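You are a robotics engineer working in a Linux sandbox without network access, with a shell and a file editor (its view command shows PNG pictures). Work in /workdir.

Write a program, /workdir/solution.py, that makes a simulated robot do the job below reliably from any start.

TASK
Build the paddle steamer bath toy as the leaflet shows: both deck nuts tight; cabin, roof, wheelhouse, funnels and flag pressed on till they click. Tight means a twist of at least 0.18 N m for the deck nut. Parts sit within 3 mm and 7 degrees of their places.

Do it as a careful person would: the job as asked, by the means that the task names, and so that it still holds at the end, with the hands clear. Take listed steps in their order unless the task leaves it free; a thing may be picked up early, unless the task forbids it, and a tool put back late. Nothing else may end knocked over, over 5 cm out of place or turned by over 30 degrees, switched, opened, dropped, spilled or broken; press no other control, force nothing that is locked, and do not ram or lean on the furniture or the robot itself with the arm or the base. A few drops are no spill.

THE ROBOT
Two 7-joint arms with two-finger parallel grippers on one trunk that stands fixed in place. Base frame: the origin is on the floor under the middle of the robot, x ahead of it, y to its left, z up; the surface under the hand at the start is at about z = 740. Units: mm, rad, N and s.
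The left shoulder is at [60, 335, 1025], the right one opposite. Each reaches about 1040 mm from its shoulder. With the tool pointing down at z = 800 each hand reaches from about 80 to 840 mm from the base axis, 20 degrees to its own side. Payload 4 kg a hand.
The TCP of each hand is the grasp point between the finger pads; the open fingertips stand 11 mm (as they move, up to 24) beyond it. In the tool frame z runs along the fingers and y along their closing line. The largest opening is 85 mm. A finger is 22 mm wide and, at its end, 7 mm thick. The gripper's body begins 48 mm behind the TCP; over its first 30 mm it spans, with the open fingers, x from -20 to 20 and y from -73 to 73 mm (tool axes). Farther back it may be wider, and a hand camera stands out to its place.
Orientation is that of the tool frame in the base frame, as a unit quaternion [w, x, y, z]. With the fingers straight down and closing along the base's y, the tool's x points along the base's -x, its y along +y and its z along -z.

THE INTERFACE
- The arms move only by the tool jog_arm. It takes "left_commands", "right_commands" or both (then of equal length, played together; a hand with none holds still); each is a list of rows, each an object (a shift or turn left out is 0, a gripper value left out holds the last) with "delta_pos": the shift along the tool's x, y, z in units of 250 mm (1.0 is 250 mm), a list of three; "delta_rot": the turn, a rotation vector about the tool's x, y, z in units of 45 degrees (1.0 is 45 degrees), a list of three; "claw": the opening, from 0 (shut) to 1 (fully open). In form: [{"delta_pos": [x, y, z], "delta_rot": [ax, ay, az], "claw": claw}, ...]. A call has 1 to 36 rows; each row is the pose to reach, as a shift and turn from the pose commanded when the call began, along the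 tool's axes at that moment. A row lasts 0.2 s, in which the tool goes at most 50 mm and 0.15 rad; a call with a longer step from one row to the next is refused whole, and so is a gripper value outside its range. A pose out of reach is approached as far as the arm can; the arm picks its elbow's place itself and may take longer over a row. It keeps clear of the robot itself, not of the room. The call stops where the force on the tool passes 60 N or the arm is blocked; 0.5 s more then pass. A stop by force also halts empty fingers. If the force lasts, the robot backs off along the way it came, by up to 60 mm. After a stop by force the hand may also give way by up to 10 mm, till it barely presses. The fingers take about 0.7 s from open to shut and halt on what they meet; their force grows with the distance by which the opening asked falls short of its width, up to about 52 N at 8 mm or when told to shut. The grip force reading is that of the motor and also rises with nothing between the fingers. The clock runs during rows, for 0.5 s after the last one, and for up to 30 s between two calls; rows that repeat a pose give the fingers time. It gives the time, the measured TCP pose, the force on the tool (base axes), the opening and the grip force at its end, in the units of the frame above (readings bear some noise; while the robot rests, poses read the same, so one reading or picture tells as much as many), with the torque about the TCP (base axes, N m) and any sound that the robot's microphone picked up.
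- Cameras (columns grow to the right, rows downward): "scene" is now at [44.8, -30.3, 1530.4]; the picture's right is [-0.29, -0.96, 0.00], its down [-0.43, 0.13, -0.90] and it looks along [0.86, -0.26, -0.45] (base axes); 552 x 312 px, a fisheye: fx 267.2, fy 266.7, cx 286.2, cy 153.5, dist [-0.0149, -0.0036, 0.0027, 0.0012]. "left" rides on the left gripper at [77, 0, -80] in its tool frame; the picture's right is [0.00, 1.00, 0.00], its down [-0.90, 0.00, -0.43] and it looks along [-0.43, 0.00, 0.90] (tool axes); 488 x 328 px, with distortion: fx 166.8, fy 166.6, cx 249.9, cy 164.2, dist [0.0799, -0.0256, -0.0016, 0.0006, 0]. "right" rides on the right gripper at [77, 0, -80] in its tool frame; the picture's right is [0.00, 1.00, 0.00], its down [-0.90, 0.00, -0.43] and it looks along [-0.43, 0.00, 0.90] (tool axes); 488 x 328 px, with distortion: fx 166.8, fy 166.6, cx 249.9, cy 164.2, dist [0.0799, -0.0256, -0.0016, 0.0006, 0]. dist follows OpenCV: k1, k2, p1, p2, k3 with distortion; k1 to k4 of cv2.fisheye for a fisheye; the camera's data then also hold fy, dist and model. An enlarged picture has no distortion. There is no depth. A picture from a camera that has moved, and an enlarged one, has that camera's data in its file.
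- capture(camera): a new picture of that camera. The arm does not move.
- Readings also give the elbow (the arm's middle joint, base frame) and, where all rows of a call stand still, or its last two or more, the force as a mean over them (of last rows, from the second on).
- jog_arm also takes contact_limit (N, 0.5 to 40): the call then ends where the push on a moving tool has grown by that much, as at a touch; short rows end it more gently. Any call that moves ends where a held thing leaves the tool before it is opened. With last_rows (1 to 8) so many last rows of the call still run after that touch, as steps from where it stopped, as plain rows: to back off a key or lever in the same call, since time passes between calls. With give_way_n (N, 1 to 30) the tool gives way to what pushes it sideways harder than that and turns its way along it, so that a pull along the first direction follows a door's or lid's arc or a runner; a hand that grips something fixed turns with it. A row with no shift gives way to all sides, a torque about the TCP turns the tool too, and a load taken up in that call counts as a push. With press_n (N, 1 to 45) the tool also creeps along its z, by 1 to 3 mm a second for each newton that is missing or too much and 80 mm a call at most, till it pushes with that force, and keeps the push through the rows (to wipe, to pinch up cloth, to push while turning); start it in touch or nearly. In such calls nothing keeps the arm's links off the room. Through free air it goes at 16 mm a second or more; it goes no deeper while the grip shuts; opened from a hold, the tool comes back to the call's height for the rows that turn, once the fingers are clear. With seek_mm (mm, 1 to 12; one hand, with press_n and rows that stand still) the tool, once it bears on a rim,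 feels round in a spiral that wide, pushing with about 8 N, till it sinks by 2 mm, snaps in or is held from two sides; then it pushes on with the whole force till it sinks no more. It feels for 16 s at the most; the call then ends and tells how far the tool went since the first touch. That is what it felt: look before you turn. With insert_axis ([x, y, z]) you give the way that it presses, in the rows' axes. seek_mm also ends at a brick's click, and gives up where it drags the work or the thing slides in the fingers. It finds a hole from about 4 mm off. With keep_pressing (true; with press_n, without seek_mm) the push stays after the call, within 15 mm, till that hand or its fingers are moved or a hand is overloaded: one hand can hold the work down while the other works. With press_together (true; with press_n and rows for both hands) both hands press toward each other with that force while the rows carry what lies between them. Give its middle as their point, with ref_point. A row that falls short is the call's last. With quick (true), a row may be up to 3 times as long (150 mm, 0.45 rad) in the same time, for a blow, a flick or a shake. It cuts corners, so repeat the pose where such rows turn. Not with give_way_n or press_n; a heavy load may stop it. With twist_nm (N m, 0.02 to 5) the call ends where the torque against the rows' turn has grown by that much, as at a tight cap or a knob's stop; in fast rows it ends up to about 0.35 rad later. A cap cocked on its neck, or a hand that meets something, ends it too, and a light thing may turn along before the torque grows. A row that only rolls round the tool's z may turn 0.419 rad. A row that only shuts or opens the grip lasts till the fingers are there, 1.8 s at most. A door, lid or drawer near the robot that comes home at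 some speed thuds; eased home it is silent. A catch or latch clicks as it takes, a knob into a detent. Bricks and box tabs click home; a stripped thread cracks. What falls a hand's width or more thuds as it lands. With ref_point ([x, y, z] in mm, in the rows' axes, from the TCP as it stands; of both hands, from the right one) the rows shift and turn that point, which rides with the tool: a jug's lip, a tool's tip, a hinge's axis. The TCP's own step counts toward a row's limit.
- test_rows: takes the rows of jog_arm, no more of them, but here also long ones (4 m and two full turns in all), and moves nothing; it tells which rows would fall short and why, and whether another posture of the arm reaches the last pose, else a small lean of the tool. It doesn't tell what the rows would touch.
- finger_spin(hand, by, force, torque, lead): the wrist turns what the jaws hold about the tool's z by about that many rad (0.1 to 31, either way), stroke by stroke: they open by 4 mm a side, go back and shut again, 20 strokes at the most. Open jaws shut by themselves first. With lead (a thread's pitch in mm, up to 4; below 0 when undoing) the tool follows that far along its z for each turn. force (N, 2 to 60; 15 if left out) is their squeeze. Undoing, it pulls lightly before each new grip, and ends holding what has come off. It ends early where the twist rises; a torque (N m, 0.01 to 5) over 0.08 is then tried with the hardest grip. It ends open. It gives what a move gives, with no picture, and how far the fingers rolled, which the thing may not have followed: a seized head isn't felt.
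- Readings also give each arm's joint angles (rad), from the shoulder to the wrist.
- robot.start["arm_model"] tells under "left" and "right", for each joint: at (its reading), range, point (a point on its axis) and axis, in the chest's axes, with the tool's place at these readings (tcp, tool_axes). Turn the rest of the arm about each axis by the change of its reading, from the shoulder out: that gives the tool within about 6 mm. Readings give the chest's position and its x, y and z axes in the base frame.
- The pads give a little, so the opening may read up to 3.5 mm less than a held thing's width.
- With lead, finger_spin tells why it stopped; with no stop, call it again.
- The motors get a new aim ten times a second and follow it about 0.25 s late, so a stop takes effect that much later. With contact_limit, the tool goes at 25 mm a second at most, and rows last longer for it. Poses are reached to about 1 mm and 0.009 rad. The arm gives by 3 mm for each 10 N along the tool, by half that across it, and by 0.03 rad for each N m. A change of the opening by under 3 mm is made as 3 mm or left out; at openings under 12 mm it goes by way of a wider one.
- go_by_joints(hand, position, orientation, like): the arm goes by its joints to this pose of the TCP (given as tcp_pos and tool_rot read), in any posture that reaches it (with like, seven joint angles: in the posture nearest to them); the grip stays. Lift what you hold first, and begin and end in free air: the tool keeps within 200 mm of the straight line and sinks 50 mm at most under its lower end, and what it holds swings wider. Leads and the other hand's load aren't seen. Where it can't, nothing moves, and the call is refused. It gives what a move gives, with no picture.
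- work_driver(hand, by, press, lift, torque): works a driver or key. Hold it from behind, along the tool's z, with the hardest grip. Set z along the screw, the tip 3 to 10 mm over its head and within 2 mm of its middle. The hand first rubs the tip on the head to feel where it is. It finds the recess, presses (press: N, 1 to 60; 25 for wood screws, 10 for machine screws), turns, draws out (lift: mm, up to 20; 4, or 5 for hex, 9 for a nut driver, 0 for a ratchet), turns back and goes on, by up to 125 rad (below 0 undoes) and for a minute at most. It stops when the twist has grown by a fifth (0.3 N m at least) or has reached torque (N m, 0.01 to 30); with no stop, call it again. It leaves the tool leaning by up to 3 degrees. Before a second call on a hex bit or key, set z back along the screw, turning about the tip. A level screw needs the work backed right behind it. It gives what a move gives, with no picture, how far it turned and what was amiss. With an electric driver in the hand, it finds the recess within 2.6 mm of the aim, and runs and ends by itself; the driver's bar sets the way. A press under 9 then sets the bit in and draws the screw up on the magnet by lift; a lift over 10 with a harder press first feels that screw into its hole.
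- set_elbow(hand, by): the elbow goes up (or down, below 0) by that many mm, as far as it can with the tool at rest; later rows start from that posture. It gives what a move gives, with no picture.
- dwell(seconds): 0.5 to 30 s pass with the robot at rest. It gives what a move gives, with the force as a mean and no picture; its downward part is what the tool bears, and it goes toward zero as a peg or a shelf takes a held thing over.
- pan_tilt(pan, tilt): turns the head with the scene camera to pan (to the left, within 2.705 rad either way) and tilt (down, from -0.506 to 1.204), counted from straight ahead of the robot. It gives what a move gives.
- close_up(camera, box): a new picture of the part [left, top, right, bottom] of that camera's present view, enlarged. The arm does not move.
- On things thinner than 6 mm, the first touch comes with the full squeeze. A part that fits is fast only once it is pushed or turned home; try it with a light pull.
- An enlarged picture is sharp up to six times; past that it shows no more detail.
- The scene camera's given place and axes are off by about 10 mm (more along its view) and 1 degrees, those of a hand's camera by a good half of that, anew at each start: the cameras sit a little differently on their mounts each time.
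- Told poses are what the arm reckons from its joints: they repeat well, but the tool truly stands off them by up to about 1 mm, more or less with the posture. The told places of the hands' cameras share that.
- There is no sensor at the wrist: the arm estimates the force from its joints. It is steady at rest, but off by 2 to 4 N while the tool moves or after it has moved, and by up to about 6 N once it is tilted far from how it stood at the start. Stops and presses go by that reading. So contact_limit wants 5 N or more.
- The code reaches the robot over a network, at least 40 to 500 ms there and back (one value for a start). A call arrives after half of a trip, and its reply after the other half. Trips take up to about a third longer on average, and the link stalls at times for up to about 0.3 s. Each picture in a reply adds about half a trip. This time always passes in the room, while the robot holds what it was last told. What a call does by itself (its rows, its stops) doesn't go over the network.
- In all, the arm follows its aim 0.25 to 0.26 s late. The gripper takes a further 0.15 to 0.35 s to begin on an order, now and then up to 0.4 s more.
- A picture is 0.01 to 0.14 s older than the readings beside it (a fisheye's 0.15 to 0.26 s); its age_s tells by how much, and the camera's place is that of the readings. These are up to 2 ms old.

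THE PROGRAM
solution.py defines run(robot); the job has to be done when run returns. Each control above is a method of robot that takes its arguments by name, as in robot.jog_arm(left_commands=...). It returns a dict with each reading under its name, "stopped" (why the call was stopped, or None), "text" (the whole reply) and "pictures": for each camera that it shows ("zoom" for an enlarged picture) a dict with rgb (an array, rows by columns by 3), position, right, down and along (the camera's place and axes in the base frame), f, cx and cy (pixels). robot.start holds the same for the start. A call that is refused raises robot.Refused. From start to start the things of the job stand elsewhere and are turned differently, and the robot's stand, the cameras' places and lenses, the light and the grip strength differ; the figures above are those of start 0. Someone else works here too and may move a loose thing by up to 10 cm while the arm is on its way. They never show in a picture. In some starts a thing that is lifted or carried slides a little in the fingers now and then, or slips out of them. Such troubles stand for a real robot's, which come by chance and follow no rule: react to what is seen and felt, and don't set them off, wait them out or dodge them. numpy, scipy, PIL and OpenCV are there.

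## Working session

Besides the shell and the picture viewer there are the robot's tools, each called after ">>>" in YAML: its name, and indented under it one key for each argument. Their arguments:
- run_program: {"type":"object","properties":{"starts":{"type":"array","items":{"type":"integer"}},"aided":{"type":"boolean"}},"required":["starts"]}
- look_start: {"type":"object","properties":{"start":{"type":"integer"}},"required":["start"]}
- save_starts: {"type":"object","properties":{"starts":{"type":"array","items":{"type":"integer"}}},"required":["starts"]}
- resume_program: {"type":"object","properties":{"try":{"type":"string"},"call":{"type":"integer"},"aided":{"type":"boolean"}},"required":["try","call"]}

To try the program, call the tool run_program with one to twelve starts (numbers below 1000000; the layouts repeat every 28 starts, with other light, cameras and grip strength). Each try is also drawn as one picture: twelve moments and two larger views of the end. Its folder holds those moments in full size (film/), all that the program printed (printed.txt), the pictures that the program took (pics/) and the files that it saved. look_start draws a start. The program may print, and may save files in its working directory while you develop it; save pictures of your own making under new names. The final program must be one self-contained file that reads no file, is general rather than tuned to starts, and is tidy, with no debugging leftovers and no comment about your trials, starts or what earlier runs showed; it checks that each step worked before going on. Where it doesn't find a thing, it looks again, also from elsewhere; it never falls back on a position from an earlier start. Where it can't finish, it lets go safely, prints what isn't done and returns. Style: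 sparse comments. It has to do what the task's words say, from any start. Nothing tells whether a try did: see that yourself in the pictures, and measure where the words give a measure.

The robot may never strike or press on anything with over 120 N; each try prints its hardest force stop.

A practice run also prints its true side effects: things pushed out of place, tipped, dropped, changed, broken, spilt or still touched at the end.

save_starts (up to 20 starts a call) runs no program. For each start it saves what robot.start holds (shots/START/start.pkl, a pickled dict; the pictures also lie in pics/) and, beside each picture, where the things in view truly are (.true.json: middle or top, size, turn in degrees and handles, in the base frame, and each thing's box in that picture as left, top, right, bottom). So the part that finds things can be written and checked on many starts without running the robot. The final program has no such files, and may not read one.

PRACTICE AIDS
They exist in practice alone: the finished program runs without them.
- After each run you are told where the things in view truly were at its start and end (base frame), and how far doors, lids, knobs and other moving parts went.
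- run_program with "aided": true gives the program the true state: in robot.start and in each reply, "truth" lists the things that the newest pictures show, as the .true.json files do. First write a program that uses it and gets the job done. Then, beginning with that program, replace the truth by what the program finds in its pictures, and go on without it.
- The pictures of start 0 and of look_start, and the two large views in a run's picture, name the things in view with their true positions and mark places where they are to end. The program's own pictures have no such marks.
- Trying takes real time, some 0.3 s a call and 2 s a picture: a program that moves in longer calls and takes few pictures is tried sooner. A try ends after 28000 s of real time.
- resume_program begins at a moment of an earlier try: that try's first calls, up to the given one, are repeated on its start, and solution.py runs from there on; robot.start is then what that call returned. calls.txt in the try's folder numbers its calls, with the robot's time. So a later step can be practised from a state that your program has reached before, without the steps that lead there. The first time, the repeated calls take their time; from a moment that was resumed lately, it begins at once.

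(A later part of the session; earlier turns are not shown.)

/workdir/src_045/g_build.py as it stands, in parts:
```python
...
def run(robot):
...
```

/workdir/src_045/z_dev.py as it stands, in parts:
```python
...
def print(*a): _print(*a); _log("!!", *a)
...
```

>>> run_program:
  starts: [456,457,458,459,460,461,462,463]

```text
start 456: the program ran to its end; ended at 1928 s after 831 calls; force stops 0; side effects: none; picture: runs/046_start456/film.png
truly, at the start (base frame, mm): steamer hull middle [674.0, -4.0, 770.0], turned 168.0 degrees; ballast block middle [568.0, 174.0, 753.0], turned -63.0 degrees; paddle wheel axle middle [745.0, 217.0, 771.0], turned 164.0 degrees; steamer deck middle [684.0, 382.0, 754.0], turned 0.0 degrees; steamer mast middle [721.0, -398.0, 793.0], turned -91.0 degrees; lookout basket middle [592.0, -343.0, 751.0], turned 72.0 degrees; steamer rudder middle [675.0, -399.0, 749.0], turned 135.0 degrees; deck nut middle [589.0, -135.0, 748.0], turned -26.0 degrees; deck nut middle [581.0, -210.0, 752.0], turned 112.0 degrees; steamer cabin middle [880.0, -299.0, 758.0], turned -81.0 degrees; cabin roof middle [704.0, -258.0, 754.0], turned -91.0 degrees; steamer wheelhouse middle [783.0, -285.0, 757.0], turned 108.0 degrees; steamer funnel middle [645.0, -240.0, 755.0], turned 14.0 degrees; steamer funnel middle [712.0, -343.0, 755.0], turned -110.0 degrees; mast flag middle [673.0, -344.0, 748.0], turned 81.0 degrees; green toy tray middle [683.0, -310.0, 760.0], turned -91.0 degrees
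truly, at the end (base frame, mm): steamer hull middle [644.0, 24.0, 770.0], turned -90.0 degrees; ballast block middle [645.0, 54.0, 758.0], turned 90.0 degrees; paddle wheel axle middle [645.0, 1.0, 773.0], turned -91.0 degrees; steamer deck middle [645.0, 31.0, 792.0], turned -90.0 degrees; steamer mast middle [646.0, 143.0, 836.0], turned 19.0 degrees; lookout basket middle [646.0, 144.0, 854.0], turned -67.0 degrees; steamer rudder middle [643.0, -129.0, 771.0], turned -93.0 degrees; deck nut middle [644.0, -70.0, 795.0], turned -146.0 degrees; deck nut middle [644.0, 104.0, 795.0], turned 94.0 degrees; steamer cabin middle [645.0, 16.0, 805.0], turned -90.0 degrees; cabin roof middle [645.0, 16.0, 828.0], turned -90.0 degrees; steamer wheelhouse middle [645.0, 49.0, 841.0], turned -90.0 degrees; steamer funnel middle [644.0, -18.0, 850.0], turned 180.0 degrees; steamer funnel middle [645.0, 14.0, 850.0], turned 180.0 degrees; mast flag middle [646.0, 133.0, 880.0], turned -91.0 degrees
The steamer is built.

start 457: the program ran to its end; ended at 1688 s after 765 calls; force stops 0; side effects: none; picture: runs/046_start457/film.png
truly, at the start (base frame, mm): steamer hull middle [694.0, -88.0, 770.0], turned 172.0 degrees; ballast block middle [612.0, 232.0, 757.0], turned 101.0 degrees; paddle wheel axle middle [694.0, 192.0, 771.0], turned -176.0 degrees; steamer deck middle [681.0, 331.0, 754.0], turned 3.0 degrees; steamer mast middle [725.0, -448.0, 793.0], turned -90.0 degrees; lookout basket middle [566.0, -409.0, 751.0], turned -168.0 degrees; steamer rudder middle [598.0, -446.0, 771.0], turned 0.0 degrees; deck nut middle [595.0, -296.0, 752.0], turned 88.0 degrees; deck nut middle [669.0, -440.0, 752.0], turned 164.0 degrees;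 steamer cabin middle [883.0, -316.0, 758.0], turned 97.0 degrees; cabin roof middle [705.0, -308.0, 754.0], turned -90.0 degrees; steamer wheelhouse middle [804.0, -395.0, 757.0], turned -123.0 degrees; steamer funnel middle [703.0, -214.0, 751.0], turned -114.0 degrees; steamer funnel middle [733.0, -400.0, 755.0], turned 119.0 degrees; mast flag middle [653.0, -320.0, 748.0], turned -100.0 degrees; green toy tray middle [685.0, -360.0, 760.0], turned -90.0 degrees
truly, at the end (base frame, mm): steamer hull middle [597.0, -34.0, 770.0], turned -91.0 degrees; ballast block middle [597.0, -3.0, 758.0], turned 89.0 degrees; paddle wheel axle middle [596.0, -56.0, 773.0], turned -90.0 degrees; steamer deck middle [597.0, -26.0, 792.0], turned -91.0 degrees; steamer mast middle [599.0, 86.0, 836.0], turned 76.0 degrees; lookout basket middle [598.0, 86.0, 854.0], turned -108.0 degrees; steamer rudder middle [595.0, -186.0, 771.0], turned -90.0 degrees; deck nut middle [598.0, 46.0, 795.0], turned 126.0 degrees; deck nut middle [596.0, -128.0, 795.0], turned 2.0 degrees; steamer cabin middle [597.0, -41.0, 805.0], turned 89.0 degrees; cabin roof middle [597.0, -41.0, 828.0], turned -91.0 degrees; steamer wheelhouse middle [597.0, -8.0, 841.0], turned -90.0 degrees; steamer funnel middle [597.0, -43.0, 850.0], turned -165.0 degrees; steamer funnel middle [597.0, -75.0, 850.0], turned -166.0 degrees; mast flag middle [598.0, 76.0, 880.0], turned -91.0 degrees
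The steamer is built.

start 458: the program ran to its end; ended at 1528 s after 770 calls; force stops 0; side effects: none; picture: runs/046_start458/film.png
truly, at the start (base frame, mm): steamer hull middle [702.0, -10.0, 770.0], turned -92.0 degrees; ballast block middle [572.0, 209.0, 757.0], turned 89.0 degrees; paddle wheel axle middle [731.0, 236.0, 773.0], turned -85.0 degrees; steamer deck middle [676.0, 343.0, 754.0], turned 5.0 degrees; steamer mast middle [725.0, -448.0, 793.0], turned -90.0 degrees; lookout basket middle [591.0, -313.0, 751.0], turned 180.0 degrees; steamer rudder middle [596.0, -378.0, 749.0], turned -117.0 degrees; deck nut middle [665.0, -453.0, 752.0], turned -133.0 degrees; deck nut middle [576.0, -259.0, 752.0], turned -108.0 degrees; steamer cabin middle [788.0, -308.0, 762.0], turned -90.0 degrees; cabin roof middle [705.0, -308.0, 754.0], turned -90.0 degrees; steamer wheelhouse middle [781.0, -395.0, 757.0], turned 147.0 degrees; steamer funnel middle [640.0, -206.0, 751.0], turned 146.0 degrees; steamer funnel middle [635.0, -334.0, 766.0], turned -90.0 degrees; mast flag middle [650.0, -390.0, 755.0], turned 0.0 degrees; grey toy tray middle [681.0, 292.0, 745.0], turned -85.0 degrees
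truly, at the end (base frame, mm): steamer hull middle [607.0, -13.0, 770.0], turned -109.0 degrees; ballast block middle [616.0, 16.0, 758.0], turned -109.0 degrees; paddle wheel axle middle [600.0, -34.0, 773.0], turned -109.0 degrees; steamer deck middle [609.0, -6.0, 792.0], turned -109.0 degrees; steamer mast middle [646.0, 100.0, 836.0], turned -5.0 degrees; lookout basket middle [646.0, 100.0, 854.0], turned 114.0 degrees; steamer rudder middle [558.0, -157.0, 771.0], turned -109.0 degrees; deck nut middle [632.0, 63.0, 795.0], turned -104.0 degrees; deck nut middle [577.0, -102.0, 795.0], turned 37.0 degrees; steamer cabin middle [604.0, -20.0, 805.0], turned 71.0 degrees; cabin roof middle [604.0, -20.0, 828.0], turned -109.0 degrees; steamer wheelhouse middle [615.0, 11.0, 841.0], turned -109.0 degrees; steamer funnel middle [593.0, -53.0, 850.0], turned -170.0 degrees; steamer funnel middle [604.0, -22.0, 850.0], turned -148.0 degrees; mast flag middle [643.0, 91.0, 880.0], turned -109.0 degrees
The steamer is built.

start 459: the program ran to its end; ended at 1902 s after 804 calls; force stops 0; side effects: none; picture: runs/046_start459/film.png
truly, at the start (base frame, mm): steamer hull middle [715.0, -34.0, 770.0], turned 79.0 degrees; ballast block middle [612.0, 237.0, 757.0], turned -59.0 degrees; paddle wheel axle middle [747.0, 216.0, 773.0], turned -91.0 degrees; steamer deck middle [703.0, 329.0, 754.0], turned -1.0 degrees; steamer mast middle [725.0, -448.0, 793.0], turned -90.0 degrees; lookout basket middle [595.0, -410.0, 751.0], turned 11.0 degrees; steamer rudder middle [598.0, -446.0, 771.0], turned 0.0 degrees; deck nut middle [574.0, -187.0, 748.0], turned -78.0 degrees; deck nut middle [577.0, -336.0, 752.0], turned -90.0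 degrees; steamer cabin middle [788.0, -308.0, 762.0], turned -90.0 degrees; cabin roof middle [705.0, -308.0, 754.0], turned -90.0 degrees; steamer wheelhouse middle [862.0, -385.0, 753.0], turned 117.0 degrees; steamer funnel middle [731.0, -401.0, 755.0], turned 4.0 degrees; steamer funnel middle [635.0, -334.0, 766.0], turned -90.0 degrees; mast flag middle [650.0, -390.0, 755.0], turned 0.0 degrees; green toy tray middle [685.0, -360.0, 760.0], turned -90.0 degrees
truly, at the end (base frame, mm): steamer hull middle [630.0, -14.0, 770.0], turned -76.0 degrees; ballast block middle [622.0, 16.0, 758.0], turned 104.0 degrees; paddle wheel axle middle [635.0, -36.0, 773.0], turned -76.0 degrees; steamer deck middle [629.0, -7.0, 792.0], turned -76.0 degrees; steamer mast middle [601.0, 102.0, 836.0], turned 57.0 degrees; lookout basket middle [602.0, 102.0, 854.0], turned 126.0 degrees; steamer rudder middle [667.0, -162.0, 771.0], turned -77.0 degrees; deck nut middle [610.0, 63.0, 795.0], turned 159.0 degrees; deck nut middle [653.0, -105.0, 795.0], turned -17.0 degrees; steamer cabin middle [632.0, -21.0, 805.0], turned -76.0 degrees; cabin roof middle [632.0, -21.0, 828.0], turned -76.0 degrees; steamer wheelhouse middle [624.0, 11.0, 841.0], turned 104.0 degrees; steamer funnel middle [641.0, -54.0, 850.0], turned 157.0 degrees; steamer funnel middle [633.0, -23.0, 850.0], turned -96.0 degrees; mast flag middle [604.0, 93.0, 880.0], turned -75.0 degrees
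Trying again: the left arm stopped in row 9 (left hand): the held thing left the tool; the commanded pose is now the measured one
Trying again: the right arm stopped in row 7 (right hand): the held thing left the tool; the commanded pose is now the measured one
The steamer is built.

start 460: the program ran to its end; ended at 1897 s after 832 calls; force stops 0; side effects: none; picture: runs/046_start460/film.png
truly, at the start (base frame, mm): steamer hull middle [686.0, 28.0, 770.0], turned -169.0 degrees; ballast block middle [587.0, 217.0, 753.0], turned 107.0 degrees; paddle wheel axle middle [690.0, 354.0, 773.0], turned 78.0 degrees; steamer deck middle [678.0, 448.0, 754.0], turned -7.0 degrees; steamer mast middle [725.0, -348.0, 793.0], turned -90.0 degrees; lookout basket middle [577.0, -294.0, 751.0], turned -90.0 degrees; steamer rudder middle [598.0, -346.0, 771.0], turned 0.0 degrees; deck nut middle [584.0, -124.0, 748.0], turned 72.0 degrees; deck nut middle [580.0, -212.0, 752.0], turned -60.0 degrees; steamer cabin middle [788.0, -208.0, 762.0], turned -90.0 degrees; cabin roof middle [705.0, -208.0, 754.0], turned -90.0 degrees; steamer wheelhouse middle [915.0, -261.0, 753.0], turned -74.0 degrees; steamer funnel middle [740.0, -125.0, 751.0], turned -96.0 degrees; steamer funnel middle [690.0, -303.0, 755.0], turned -168.0 degrees; mast flag middle [682.0, -110.0, 744.0], turned -27.0 degrees; green toy tray middle [685.0, -260.0, 760.0], turned -90.0 degrees
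truly, at the end (base frame, mm): steamer hull middle [611.0, 58.0, 770.0], turned -118.0 degrees; ballast block middle [625.0, 85.0, 758.0], turned 62.0 degrees; paddle wheel axle middle [601.0, 37.0, 773.0], turned 62.0 degrees; steamer deck middle [614.0, 64.0, 792.0], turned -117.0 degrees; steamer mast middle [666.0, 163.0, 836.0], turned -66.0 degrees; lookout basket middle [666.0, 163.0, 854.0], turned 87.0 degrees; steamer rudder middle [540.0, -77.0, 771.0], turned -119.0 degrees; deck nut middle [648.0, 128.0, 795.0], turned -129.0 degrees; deck nut middle [568.0, -26.0, 795.0], turned -37.0 degrees; steamer cabin middle [608.0, 51.0, 805.0], turned -117.0 degrees; cabin roof middle [608.0, 51.0, 828.0], turned -117.0 degrees; steamer wheelhouse middle [623.0, 80.0, 841.0], turned -117.0 degrees; steamer funnel middle [592.0, 20.0, 850.0], turned -163.0 degrees; steamer funnel middle [607.0, 49.0, 850.0], turned 180.0 degrees; mast flag middle [661.0, 154.0, 880.0], turned -117.0 degrees
The steamer is built.

start 461: the program ran to its end; ended at 1958 s after 831 calls; force stops 0; side effects: none; picture: runs/046_start461/film.png
truly, at the start (base frame, mm): steamer hull middle [746.0, -97.0, 770.0], turned 124.0 degrees; ballast block middle [564.0, 174.0, 757.0], turned -85.0 degrees; paddle wheel axle middle [712.0, 184.0, 773.0], turned -85.0 degrees; steamer deck middle [657.0, 292.0, 754.0], turned 5.0 degrees; steamer mast middle [725.0, -498.0, 793.0], turned -90.0 degrees; lookout basket middle [688.0, -488.0, 751.0], turned 133.0 degrees; steamer rudder middle [613.0, -504.0, 749.0], turned -14.0 degrees; deck nut middle [580.0, -358.0, 752.0], turned 9.0 degrees; deck nut middle [585.0, -261.0, 748.0], turned 178.0 degrees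; steamer cabin middle [788.0, -358.0, 762.0], turned -90.0 degrees; cabin roof middle [705.0, -358.0, 754.0], turned -90.0 degrees; steamer wheelhouse middle [869.0, -397.0, 753.0], turned 7.0 degrees; steamer funnel middle [702.0, -441.0, 755.0], turned 28.0 degrees; steamer funnel middle [635.0, -384.0, 766.0], turned -90.0 degrees; mast flag middle [624.0, -426.0, 748.0], turned 35.0 degrees; green toy tray middle [685.0, -410.0, 760.0], turned -90.0 degrees
truly, at the end (base frame, mm): steamer hull middle [620.0, -68.0, 770.0], turned -76.0 degrees; ballast block middle [613.0, -38.0, 758.0], turned 104.0 degrees; paddle wheel axle middle [624.0, -90.0, 773.0], turned -76.0 degrees; steamer deck middle [619.0, -60.0, 792.0], turned -76.0 degrees; steamer mast middle [592.0, 49.0, 836.0], turned 121.0 degrees; lookout basket middle [593.0, 49.0, 854.0], turned 67.0 degrees; steamer rudder middle [656.0, -216.0, 771.0], turned -77.0 degrees; deck nut middle [642.0, -159.0, 795.0], turned 62.0 degrees; deck nut middle [601.0, 10.0, 795.0], turned 11.0 degrees; steamer cabin middle [622.0, -75.0, 805.0], turned -76.0 degrees; cabin roof middle [622.0, -75.0, 828.0], turned -76.0 degrees; steamer wheelhouse middle [615.0, -43.0, 841.0], turned 104.0 degrees; steamer funnel middle [630.0, -108.0, 850.0], turned 178.0 degrees; steamer funnel middle [623.0, -77.0, 850.0], turned 60.0 degrees; mast flag middle [595.0, 39.0, 880.0], turned -76.0 degrees
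The steamer is built.

start 462: the program ran to its end; ended at 1693 s after 794 calls; force stops 0; side effects: none; picture: runs/046_start462/film.png
truly, at the start (base frame, mm): steamer hull middle [716.0, 21.0, 770.0], turned -91.0 degrees; ballast block middle [580.0, 167.0, 753.0], turned 69.0 degrees; paddle wheel axle middle [732.0, 253.0, 773.0], turned -94.0 degrees; steamer deck middle [693.0, 368.0, 754.0], turned -4.0 degrees; steamer mast middle [725.0, -398.0, 793.0], turned -90.0 degrees; lookout basket middle [577.0, -344.0, 751.0], turned -90.0 degrees; steamer rudder middle [598.0, -396.0, 771.0], turned 0.0 degrees; deck nut middle [575.0, -139.0, 748.0], turned 83.0 degrees; deck nut middle [602.0, -219.0, 752.0], turned 44.0 degrees; steamer cabin middle [788.0, -258.0, 762.0], turned -90.0 degrees; cabin roof middle [705.0, -258.0, 754.0], turned -90.0 degrees; steamer wheelhouse middle [793.0, -370.0, 757.0], turned -90.0 degrees; steamer funnel middle [640.0, -155.0, 751.0], turned 89.0 degrees; steamer funnel middle [716.0, -167.0, 751.0], turned -117.0 degrees; mast flag middle [673.0, -334.0, 748.0], turned -157.0 degrees; green toy tray middle [685.0, -310.0, 760.0], turned -90.0 degrees
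truly, at the end (base frame, mm): steamer hull middle [609.0, 28.0, 770.0], turned -124.0 degrees; ballast block middle [627.0, 53.0, 758.0], turned 56.0 degrees; paddle wheel axle middle [598.0, 9.0, 773.0], turned -124.0 degrees; steamer deck middle [615.0, 35.0, 792.0], turned -124.0 degrees; steamer mast middle [678.0, 127.0, 836.0], turned 168.0 degrees; lookout basket middle [678.0, 127.0, 854.0], turned 137.0 degrees; steamer rudder middle [524.0, -98.0, 771.0], turned -124.0 degrees; deck nut middle [556.0, -50.0, 795.0], turned 66.0 degrees; deck nut middle [654.0, 94.0, 795.0], turned -35.0 degrees; steamer cabin middle [606.0, 22.0, 805.0], turned -124.0 degrees; cabin roof middle [606.0, 22.0, 828.0], turned -124.0 degrees; steamer wheelhouse middle [625.0, 50.0, 841.0], turned -124.0 degrees; steamer funnel middle [587.0, -6.0, 850.0], turned -170.0 degrees; steamer funnel middle [605.0, 21.0, 850.0], turned 176.0 degrees; mast flag middle [673.0, 119.0, 880.0], turned -124.0 degrees
The steamer is built.

start 463: the program ran to its end; ended at 1803 s after 892 calls; force stops 0; side effects: none; picture: runs/046_start463/film.png
truly, at the start (base frame, mm): steamer hull middle [663.0, 127.0, 770.0], turned -176.0 degrees; ballast block middle [605.0, 317.0, 757.0], turned -70.0 degrees; paddle wheel axle middle [734.0, 295.0, 773.0], turned -97.0 degrees; steamer deck middle [702.0, 412.0, 754.0], turned -7.0 degrees; steamer mast middle [725.0, -298.0, 793.0], turned -90.0 degrees; lookout basket middle [577.0, -244.0, 751.0], turned -90.0 degrees; steamer rudder middle [572.0, -1.0, 745.0], turned -50.0 degrees; deck nut middle [589.0, -138.0, 752.0], turned -104.0 degrees; deck nut middle [595.0, -198.0, 752.0], turned -164.0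 degrees; steamer cabin middle [788.0, -158.0, 762.0], turned -90.0 degrees; cabin roof middle [705.0, -158.0, 754.0], turned -90.0 degrees; steamer wheelhouse middle [800.0, -241.0, 757.0], turned 11.0 degrees; steamer funnel middle [735.0, -60.0, 751.0], turned 172.0 degrees; steamer funnel middle [637.0, -62.0, 751.0], turned 73.0 degrees; mast flag middle [741.0, -267.0, 748.0], turned 107.0 degrees; grey toy tray middle [696.0, 360.0, 745.0], turned -97.0 degrees
truly, at the end (base frame, mm): steamer hull middle [612.0, 90.0, 770.0], turned -122.0 degrees; ballast block middle [629.0, 116.0, 758.0], turned 58.0 degrees; paddle wheel axle middle [601.0, 70.0, 773.0], turned -122.0 degrees; steamer deck middle [617.0, 96.0, 792.0], turned -122.0 degrees; steamer mast middle [676.0, 191.0, 836.0], turned -132.0 degrees; lookout basket middle [676.0, 191.0, 854.0], turned -143.0 degrees; steamer rudder middle [532.0, -40.0, 771.0], turned -122.0 degrees; deck nut middle [655.0, 157.0, 795.0], turned 139.0 degrees; deck nut middle [563.0, 10.0, 795.0], turned -142.0 degrees; steamer cabin middle [609.0, 83.0, 805.0], turned -122.0 degrees; cabin roof middle [609.0, 83.0, 828.0], turned -122.0 degrees; steamer wheelhouse middle [627.0, 111.0, 841.0], turned 58.0 degrees; steamer funnel middle [608.0, 81.0, 850.0], turned 163.0 degrees; steamer funnel middle [591.0, 54.0, 850.0], turned -168.0 degrees; mast flag middle [671.0, 183.0, 880.0], turned -123.0 degrees
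The steamer is built.
```

```bash
cd /workdir; cat > chk2.py <<'EOF'
"""compact rows: hull x y yaw | then x y z yaw for ballast axle deck mast basket rudder nut nut cabin roof wheelhouse funnel funnel flag"""
import sys,subprocess
N='steamer hull,ballast block,paddle wheel axle,steamer deck,steamer mast,lookout basket,steamer rudder,deck nut,deck nut,steamer cabin,cabin roof,steamer wheelhouse,steamer funnel,steamer funnel,mast flag'.split(',')
out=''
for l in sys.stdin:
    if not l.strip(): continue
    k,*r=l.split(';'); assert len(r)==15
    out+=k.strip()+' : '+'; '.join('%s middle [%s, %s, %s], turned %s degrees'%(n,*x.split()) for n,x in zip(N,r))+'\n'
print(subprocess.run(['python3','chk.py'],input=out,text=True,capture_output=True).stdout)
EOF
python3 chk2.py <<'EOF'
456;644 24 770 -90;645 54 758 90;645 1 773 -91;645 31 792 -90;646 143 836 19;646 144 854 -67;643 -129 771 -93;644 -70 795 -146;644 104 795 94;645 16 805 -90;645 16 828 -90;645 49 841 -90;644 -18 850 180;645 14 850 180;646 133 880 -91
457;597 -34 770 -91;597 -3 758 89;596 -56 773 -90;597 -26 792 -91;599 86 836 76;598 86 854 -108;595 -186 771 -90;598 46 795 126;596 -128 795 2;597 -41 805 89;597 -41 828 -91;597 -8 841 -90;597 -43 850 -165;597 -75 850 -166;598 76 880 -91
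458;607 -13 770 -109;616 16 758 -109;600 -34 773 -109;609 -6 792 -109;646 100 836 -5;646 100 854 114;558 -157 771 -109;632 63 795 -104;577 -102 795 37;604 -20 805 71;604 -20 828 -109;615 11 841 -109;593 -53 850 -170;604 -22 850 -148;643 91 880 -109
459;630 -14 770 -76;622 16 758 104;635 -36 773 -76;629 -7 792 -76;601 102 836 57;602 102 854 126;667 -162 771 -77;610 63 795 159;653 -105 795 -17;632 -21 805 -76;632 -21 828 -76;624 11 841 104;641 -54 850 157;633 -23 850 -96;604 93 880 -75
460;611 58 770 -118;625 85 758 62;601 37 773 62;614 64 792 -117;666 163 836 -66;666 163 854 87;540 -77 771 -119;648 128 795 -129;568 -26 795 -37;608 51 805 -117;608 51 828 -117;623 80 841 -117;592 20 850 -163;607 49 850 180;661 154 880 -117
461;620 -68 770 -76;613 -38 758 104;624 -90 773 -76;619 -60 792 -76;592 49 836 121;593 49 854 67;656 -216 771 -77;642 -159 795 62;601 10 795 11;622 -75 805 -76;622 -75 828 -76;615 -43 841 104;630 -108 850 178;623 -77 850 60;595 39 880 -76
462;609 28 770 -124;627 53 758 56;598 9 773 -124;615 35 792 -124;678 127 836 168;678 127 854 137;524 -98 771 -124;556 -50 795 66;654 94 795 -35;606 22 805 -124;606 22 828 -124;625 50 841 -124;587 -6 850 -170;605 21 850 176;673 119 880 -124
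463;612 90 770 -122;629 116 758 58;601 70 773 -122;617 96 792 -122;676 191 836 -132;676 191 854 -143;532 -40 771 -122;655 157 795 139;563 10 795 -142;609 83 805 -122;609 83 828 -122;627 111 841 58;608 81 850 163;591 54 850 -168;671 183 880 -123
EOF
```

```text
456  14 parts; worst 2.1 mm (steamer wheelhouse), 2.5 deg (steamer rudder)
457  14 parts; worst 1.1 mm (steamer mast), 0.7 deg (paddle wheel axle)
458  14 parts; worst 1.7 mm (steamer wheelhouse), 0.2 deg (ballast block)
459  14 parts; worst 1.3 mm (steamer wheelhouse), 1.0 deg (steamer rudder)
460  14 parts; worst 2.0 mm (steamer wheelhouse), 1.4 deg (steamer rudder)
461  14 parts; worst 1.8 mm (steamer wheelhouse), 0.5 deg (ballast block)
462  14 parts; worst 2.5 mm (mast flag), 0.5 deg (ballast block)
463  14 parts; worst 2.0 mm (steamer wheelhouse), 1.0 deg (mast flag)
```

>>> run_program:
  starts: [464,465,466,467,468,469]

```text
start 464: the program ran to its end; ended at 1896 s after 849 calls; force stops 0; side effects: none; picture: runs/047_start464/film.png
truly, at the start (base frame, mm): steamer hull middle [688.0, -1.0, 770.0], turned 153.0 degrees; ballast block middle [601.0, 269.0, 757.0], turned -81.0 degrees; paddle wheel axle middle [743.0, 238.0, 771.0], turned 152.0 degrees; steamer deck middle [684.0, 394.0, 754.0], turned 9.0 degrees; steamer mast middle [725.0, -398.0, 793.0], turned -90.0 degrees; lookout basket middle [567.0, -177.0, 747.0], turned -162.0 degrees; steamer rudder middle [643.0, -387.0, 749.0], turned -142.0 degrees; deck nut middle [603.0, -346.0, 752.0], turned 177.0 degrees; deck nut middle [601.0, -289.0, 752.0], turned 159.0 degrees; steamer cabin middle [788.0, -258.0, 762.0], turned -90.0 degrees; cabin roof middle [705.0, -258.0, 754.0], turned -90.0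 degrees; steamer wheelhouse middle [877.0, -384.0, 753.0], turned -180.0 degrees; steamer funnel middle [635.0, -228.0, 766.0], turned -90.0 degrees; steamer funnel middle [697.0, -361.0, 755.0], turned 43.0 degrees; mast flag middle [669.0, -163.0, 744.0], turned -48.0 degrees; green toy tray middle [685.0, -310.0, 760.0], turned -90.0 degrees
truly, at the end (base frame, mm): steamer hull middle [611.0, 42.0, 770.0], turned -106.0 degrees; ballast block middle [619.0, 71.0, 758.0], turned -106.0 degrees; paddle wheel axle middle [605.0, 20.0, 773.0], turned 74.0 degrees; steamer deck middle [613.0, 49.0, 792.0], turned -106.0 degrees; steamer mast middle [644.0, 157.0, 836.0], turned -110.0 degrees; lookout basket middle [644.0, 156.0, 854.0], turned 179.0 degrees; steamer rudder middle [568.0, -104.0, 771.0], turned -106.0 degrees; deck nut middle [633.0, 119.0, 795.0], turned 77.0 degrees; deck nut middle [584.0, -48.0, 795.0], turned 33.0 degrees; steamer cabin middle [609.0, 35.0, 805.0], turned -106.0 degrees; cabin roof middle [609.0, 35.0, 828.0], turned -106.0 degrees; steamer wheelhouse middle [618.0, 67.0, 841.0], turned -106.0 degrees; steamer funnel middle [608.0, 33.0, 850.0], turned -148.0 degrees; steamer funnel middle [599.0, 2.0, 850.0], turned -167.0 degrees; mast flag middle [642.0, 147.0, 880.0], turned -106.0 degrees
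The steamer is built.

start 465: the program ran to its end; ended at 1771 s after 824 calls; force stops 0; side effects: none; picture: runs/047_start465/film.png
truly, at the start (base frame, mm): steamer hull middle [665.0, -97.0, 770.0], turned 158.0 degrees; ballast block middle [648.0, 67.0, 753.0], turned -145.0 degrees; paddle wheel axle middle [739.0, 187.0, 773.0], turned -88.0 degrees; steamer deck middle [688.0, 297.0, 754.0], turned 2.0 degrees; steamer mast middle [725.0, -498.0, 793.0], turned -90.0 degrees; lookout basket middle [588.0, -423.0, 751.0], turned -36.0 degrees; steamer rudder middle [604.0, -477.0, 749.0], turned -56.0 degrees; deck nut middle [682.0, -505.0, 752.0], turned 5.0 degrees; deck nut middle [568.0, -356.0, 752.0], turned -74.0 degrees; steamer cabin middle [788.0, -358.0, 762.0], turned -90.0 degrees; cabin roof middle [694.0, -412.0, 754.0], turned -50.0 degrees; steamer wheelhouse middle [867.0, -373.0, 753.0], turned -11.0 degrees; steamer funnel middle [648.0, -324.0, 755.0], turned -75.0 degrees; steamer funnel middle [618.0, -273.0, 751.0], turned 78.0 degrees; mast flag middle [614.0, -377.0, 748.0], turned 116.0 degrees; green toy tray middle [685.0, -410.0, 760.0], turned -90.0 degrees
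truly, at the end (base frame, mm): steamer hull middle [558.0, -63.0, 770.0], turned -90.0 degrees; ballast block middle [558.0, -32.0, 758.0], turned -90.0 degrees; paddle wheel axle middle [558.0, -85.0, 773.0], turned -91.0 degrees; steamer deck middle [558.0, -55.0, 792.0], turned -90.0 degrees; steamer mast middle [558.0, 57.0, 836.0], turned -130.0 degrees; lookout basket middle [558.0, 57.0, 854.0], turned -25.0 degrees; steamer rudder middle [558.0, -215.0, 771.0], turned -89.0 degrees; deck nut middle [559.0, 17.0, 795.0], turned 51.0 degrees; deck nut middle [557.0, -157.0, 795.0], turned 30.0 degrees; steamer cabin middle [558.0, -70.0, 805.0], turned 90.0 degrees; cabin roof middle [558.0, -70.0, 828.0], turned -90.0 degrees; steamer wheelhouse middle [558.0, -37.0, 841.0], turned 90.0 degrees; steamer funnel middle [558.0, -72.0, 850.0], turned -166.0 degrees; steamer funnel middle [558.0, -104.0, 850.0], turned -149.0 degrees; mast flag middle [558.0, 47.0, 880.0], turned -90.0 degrees
The steamer is built.

start 466: the program ran to its end; ended at 1479 s after 760 calls; force stops 0; side effects: none; picture: runs/047_start466/film.png
truly, at the start (base frame, mm): steamer hull middle [687.0, 21.0, 770.0], turned -155.0 degrees; ballast block middle [599.0, 252.0, 757.0], turned -93.0 degrees; paddle wheel axle middle [747.0, 243.0, 773.0], turned -93.0 degrees; steamer deck middle [706.0, 357.0, 754.0], turned -3.0 degrees; steamer mast middle [717.0, -452.0, 793.0], turned -91.0 degrees; lookout basket middle [600.0, -387.0, 751.0], turned -87.0 degrees; steamer rudder middle [590.0, -447.0, 771.0], turned -1.0 degrees; deck nut middle [572.0, -279.0, 752.0], turned -91.0 degrees; deck nut middle [571.0, -337.0, 752.0], turned -91.0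 degrees; steamer cabin middle [782.0, -313.0, 762.0], turned -91.0 degrees; cabin roof middle [699.0, -311.0, 754.0], turned -91.0 degrees; steamer wheelhouse middle [876.0, -374.0, 753.0], turned -7.0 degrees; steamer funnel middle [723.0, -391.0, 755.0], turned -41.0 degrees; steamer funnel middle [765.0, -402.0, 755.0], turned 92.0 degrees; mast flag middle [641.0, -300.0, 748.0], turned 163.0 degrees; green toy tray middle [678.0, -363.0, 760.0], turned -91.0 degrees
truly, at the end (base frame, mm): steamer hull middle [585.0, -26.0, 770.0], turned -91.0 degrees; ballast block middle [586.0, 4.0, 758.0], turned -91.0 degrees; paddle wheel axle middle [585.0, -49.0, 773.0], turned -91.0 degrees; steamer deck middle [585.0, -18.0, 792.0], turned -90.0 degrees; steamer mast middle [586.0, 94.0, 836.0], turned -108.0 degrees; lookout basket middle [586.0, 94.0, 854.0], turned 87.0 degrees; steamer rudder middle [582.0, -179.0, 771.0], turned -92.0 degrees; deck nut middle [586.0, 54.0, 795.0], turned -177.0 degrees; deck nut middle [584.0, -120.0, 795.0], turned 30.0 degrees; steamer cabin middle [585.0, -33.0, 805.0], turned 90.0 degrees; cabin roof middle [585.0, -33.0, 828.0], turned -90.0 degrees; steamer wheelhouse middle [585.0, 0.0, 841.0], turned 89.0 degrees; steamer funnel middle [585.0, -35.0, 850.0], turned -151.0 degrees; steamer funnel middle [585.0, -67.0, 850.0], turned -166.0 degrees; mast flag middle [586.0, 84.0, 880.0], turned -91.0 degrees
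The steamer is built.

start 467: the program ran to its end; ended at 1785 s after 808 calls; force stops 0; side effects: none; picture: runs/047_start467/film.png
truly, at the start (base frame, mm): steamer hull middle [657.0, 8.0, 770.0], turned 113.0 degrees; ballast block middle [597.0, 282.0, 757.0], turned -88.0 degrees; paddle wheel axle middle [745.0, 285.0, 773.0], turned -88.0 degrees; steamer deck middle [695.0, 395.0, 754.0], turned 2.0 degrees; steamer mast middle [725.0, -398.0, 793.0], turned -90.0 degrees; lookout basket middle [577.0, -344.0, 751.0], turned -90.0 degrees; steamer rudder middle [637.0, -400.0, 749.0], turned 159.0 degrees; deck nut middle [571.0, -234.0, 752.0], turned -102.0 degrees; deck nut middle [577.0, -286.0, 752.0], turned -90.0 degrees; steamer cabin middle [788.0, -258.0, 762.0], turned -90.0 degrees; cabin roof middle [705.0, -258.0, 754.0], turned -90.0 degrees; steamer wheelhouse middle [884.0, -304.0, 753.0], turned 112.0 degrees; steamer funnel middle [635.0, -228.0, 766.0], turned -90.0 degrees; steamer funnel middle [711.0, -346.0, 755.0], turned 60.0 degrees; mast flag middle [671.0, -179.0, 744.0], turned -179.0 degrees; green toy tray middle [685.0, -310.0, 760.0], turned -90.0 degrees
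truly, at the end (base frame, mm): steamer hull middle [584.0, 22.0, 770.0], turned -93.0 degrees; ballast block middle [586.0, 52.0, 758.0], turned -93.0 degrees; paddle wheel axle middle [583.0, -1.0, 773.0], turned 87.0 degrees; steamer deck middle [584.0, 29.0, 792.0], turned -94.0 degrees; steamer mast middle [591.0, 141.0, 836.0], turned -51.0 degrees; lookout basket middle [591.0, 141.0, 854.0], turned -14.0 degrees; steamer rudder middle [575.0, -131.0, 771.0], turned -93.0 degrees; deck nut middle [589.0, 101.0, 795.0], turned 173.0 degrees; deck nut middle [578.0, -72.0, 795.0], turned 31.0 degrees; steamer cabin middle [583.0, 14.0, 805.0], turned -94.0 degrees; cabin roof middle [583.0, 14.0, 828.0], turned -94.0 degrees; steamer wheelhouse middle [585.0, 47.0, 841.0], turned 86.0 degrees; steamer funnel middle [583.0, 12.0, 850.0], turned -138.0 degrees; steamer funnel middle [581.0, -20.0, 850.0], turned -169.0 degrees; mast flag middle [591.0, 131.0, 880.0], turned -94.0 degrees
The steamer is built.

start 468: the program ran to its end; ended at 1908 s after 880 calls; force stops 0; side effects: none; picture: runs/047_start468/film.png
truly, at the start (base frame, mm): steamer hull middle [680.0, 104.0, 770.0], turned -15.0 degrees; ballast block middle [585.0, 254.0, 753.0], turned -6.0 degrees; paddle wheel axle middle [704.0, 316.0, 771.0], turned 34.0 degrees; steamer deck middle [675.0, 474.0, 754.0], turned 0.0 degrees; steamer mast middle [725.0, -298.0, 793.0], turned -90.0 degrees; lookout basket middle [577.0, -244.0, 751.0], turned -90.0 degrees; steamer rudder middle [644.0, -286.0, 749.0], turned -12.0 degrees; deck nut middle [571.0, -119.0, 752.0], turned 17.0 degrees; deck nut middle [578.0, -200.0, 752.0], turned -20.0 degrees;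 steamer cabin middle [788.0, -158.0, 762.0], turned -90.0 degrees; cabin roof middle [705.0, -158.0, 754.0], turned -90.0 degrees; steamer wheelhouse middle [861.0, -221.0, 753.0], turned 174.0 degrees; steamer funnel middle [644.0, -109.0, 755.0], turned -85.0 degrees; steamer funnel middle [670.0, -59.0, 751.0], turned -111.0 degrees; mast flag middle [749.0, -242.0, 748.0], turned 16.0 degrees; green toy tray middle [685.0, -210.0, 760.0], turned -90.0 degrees
truly, at the end (base frame, mm): steamer hull middle [607.0, 93.0, 770.0], turned -122.0 degrees; ballast block middle [623.0, 119.0, 758.0], turned -121.0 degrees; paddle wheel axle middle [596.0, 73.0, 773.0], turned -122.0 degrees; steamer deck middle [612.0, 100.0, 792.0], turned -122.0 degrees; steamer mast middle [671.0, 195.0, 836.0], turned -118.0 degrees; lookout basket middle [672.0, 194.0, 854.0], turned -83.0 degrees; steamer rudder middle [528.0, -37.0, 771.0], turned -122.0 degrees; deck nut middle [558.0, 13.0, 795.0], turned -77.0 degrees; deck nut middle [649.0, 161.0, 795.0], turned -125.0 degrees; steamer cabin middle [604.0, 87.0, 805.0], turned -122.0 degrees; cabin roof middle [604.0, 87.0, 828.0], turned -122.0 degrees; steamer wheelhouse middle [621.0, 115.0, 841.0], turned -122.0 degrees; steamer funnel middle [586.0, 58.0, 850.0], turned 176.0 degrees; steamer funnel middle [603.0, 85.0, 850.0], turned -176.0 degrees; mast flag middle [666.0, 186.0, 880.0], turned -122.0 degrees
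Trying again: the left arm stopped in row 11 (left hand): the held thing left the tool; the commanded pose is now the measured one
The steamer is built.

start 469: the program ran to its end; ended at 1749 s after 849 calls; force stops 0; side effects: none; picture: runs/047_start469/film.png
truly, at the start (base frame, mm): steamer hull middle [665.0, -64.0, 770.0], turned -22.0 degrees; ballast block middle [586.0, 226.0, 757.0], turned 84.0 degrees; paddle wheel axle middle [737.0, 232.0, 771.0], turned 34.0 degrees; steamer deck middle [674.0, 368.0, 754.0], turned 7.0 degrees; steamer mast middle [715.0, -398.0, 793.0], turned -91.0 degrees; lookout basket middle [572.0, -275.0, 751.0], turned 174.0 degrees; steamer rudder middle [584.0, -333.0, 750.0], turned -131.0 degrees; deck nut middle [597.0, -206.0, 752.0], turned 51.0 degrees; deck nut middle [665.0, -394.0, 752.0], turned -40.0 degrees; steamer cabin middle [781.0, -260.0, 762.0], turned -91.0 degrees; cabin roof middle [698.0, -258.0, 754.0], turned -91.0 degrees; steamer wheelhouse middle [886.0, -322.0, 753.0], turned 101.0 degrees; steamer funnel middle [753.0, -340.0, 755.0], turned 103.0 degrees; steamer funnel middle [695.0, -338.0, 755.0], turned -138.0 degrees; mast flag middle [609.0, -280.0, 748.0], turned 10.0 degrees; green toy tray middle [677.0, -309.0, 760.0], turned -91.0 degrees
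truly, at the end (base frame, mm): steamer hull middle [616.0, 2.0, 770.0], turned -122.0 degrees; ballast block middle [632.0, 28.0, 758.0], turned -122.0 degrees; paddle wheel axle middle [604.0, -17.0, 773.0], turned -122.0 degrees; steamer deck middle [621.0, 8.0, 792.0], turned -122.0 degrees; steamer mast middle [680.0, 103.0, 836.0], turned -113.0 degrees; lookout basket middle [680.0, 103.0, 854.0], turned 66.0 degrees; steamer rudder middle [536.0, -127.0, 771.0], turned -122.0 degrees; deck nut middle [659.0, 70.0, 795.0], turned 170.0 degrees; deck nut middle [567.0, -78.0, 795.0], turned -112.0 degrees; steamer cabin middle [613.0, -4.0, 805.0], turned 58.0 degrees; cabin roof middle [613.0, -4.0, 828.0], turned -122.0 degrees; steamer wheelhouse middle [630.0, 24.0, 841.0], turned 58.0 degrees; steamer funnel middle [595.0, -33.0, 850.0], turned -167.0 degrees; steamer funnel middle [612.0, -6.0, 850.0], turned 179.0 degrees; mast flag middle [675.0, 95.0, 880.0], turned -122.0 degrees
Trying again: the left arm stopped in row 6 (left hand): the held thing left the tool; the commanded pose is now the measured one
The steamer is built.
```

```bash
cd /workdir && cmp solution.py final_045.py && echo same; python3 chk2.py <<'EOF'
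464;611 42 770 -106;619 71 758 -106;605 20 773 74;613 49 792 -106;644 157 836 -110;644 156 854 179;568 -104 771 -106;633 119 795 77;584 -48 795 33;609 35 805 -106;609 35 828 -106;618 67 841 -106;608 33 850 -148;599 2 850 -167;642 147 880 -106
465;558 -63 770 -90;558 -32 758 -90;558 -85 773 -91;558 -55 792 -90;558 57 836 -130;558 57 854 -25;558 -215 771 -89;559 17 795 51;557 -157 795 30;558 -70 805 90;558 -70 828 -90;558 -37 841 90;558 -72 850 -166;558 -104 850 -149;558 47 880 -90
466;585 -26 770 -91;586 4 758 -91;585 -49 773 -91;585 -18 792 -90;586 94 836 -108;586 94 854 87;582 -179 771 -92;586 54 795 -177;584 -120 795 30;585 -33 805 90;585 -33 828 -90;585 0 841 89;585 -35 850 -151;585 -67 850 -166;586 84 880 -91
467;584 22 770 -93;586 52 758 -93;583 -1 773 87;584 29 792 -94;591 141 836 -51;591 141 854 -14;575 -131 771 -93;589 101 795 173;578 -72 795 31;583 14 805 -94;583 14 828 -94;585 47 841 86;583 12 850 -138;581 -20 850 -169;591 131 880 -94
468;607 93 770 -122;623 119 758 -121;596 73 773 -122;612 100 792 -122;671 195 836 -118;672 194 854 -83;528 -37 771 -122;558 13 795 -77;649 161 795 -125;604 87 805 -122;604 87 828 -122;621 115 841 -122;586 58 850 176;603 85 850 -176;666 186 880 -122
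469;616 2 770 -122;632 28 758 -122;604 -17 773 -122;621 8 792 -122;680 103 836 -113;680 103 854 66;536 -127 771 -122;659 70 795 170;567 -78 795 -112;613 -4 805 58;613 -4 828 -122;630 24 841 58;595 -33 850 -167;612 -6 850 179;675 95 880 -122
EOF
ls -d runs/04[5-9]*| wc -l
```

```text
same
464  14 parts; worst 1.1 mm (steamer wheelhouse), 0.3 deg (paddle wheel axle)
465  14 parts; worst 1.0 mm (steamer rudder), 1.1 deg (steamer rudder)
466  14 parts; worst 1.2 mm (ballast block), 1.3 deg (steamer rudder)
467  14 parts; worst 2.1 mm (steamer wheelhouse), 0.5 deg (ballast block)
468  14 parts; worst 2.1 mm (lookout basket), 0.9 deg (ballast block)
469  14 parts; worst 1.4 mm (steamer rudder), 0.1 deg (steamer cabin)

22
```

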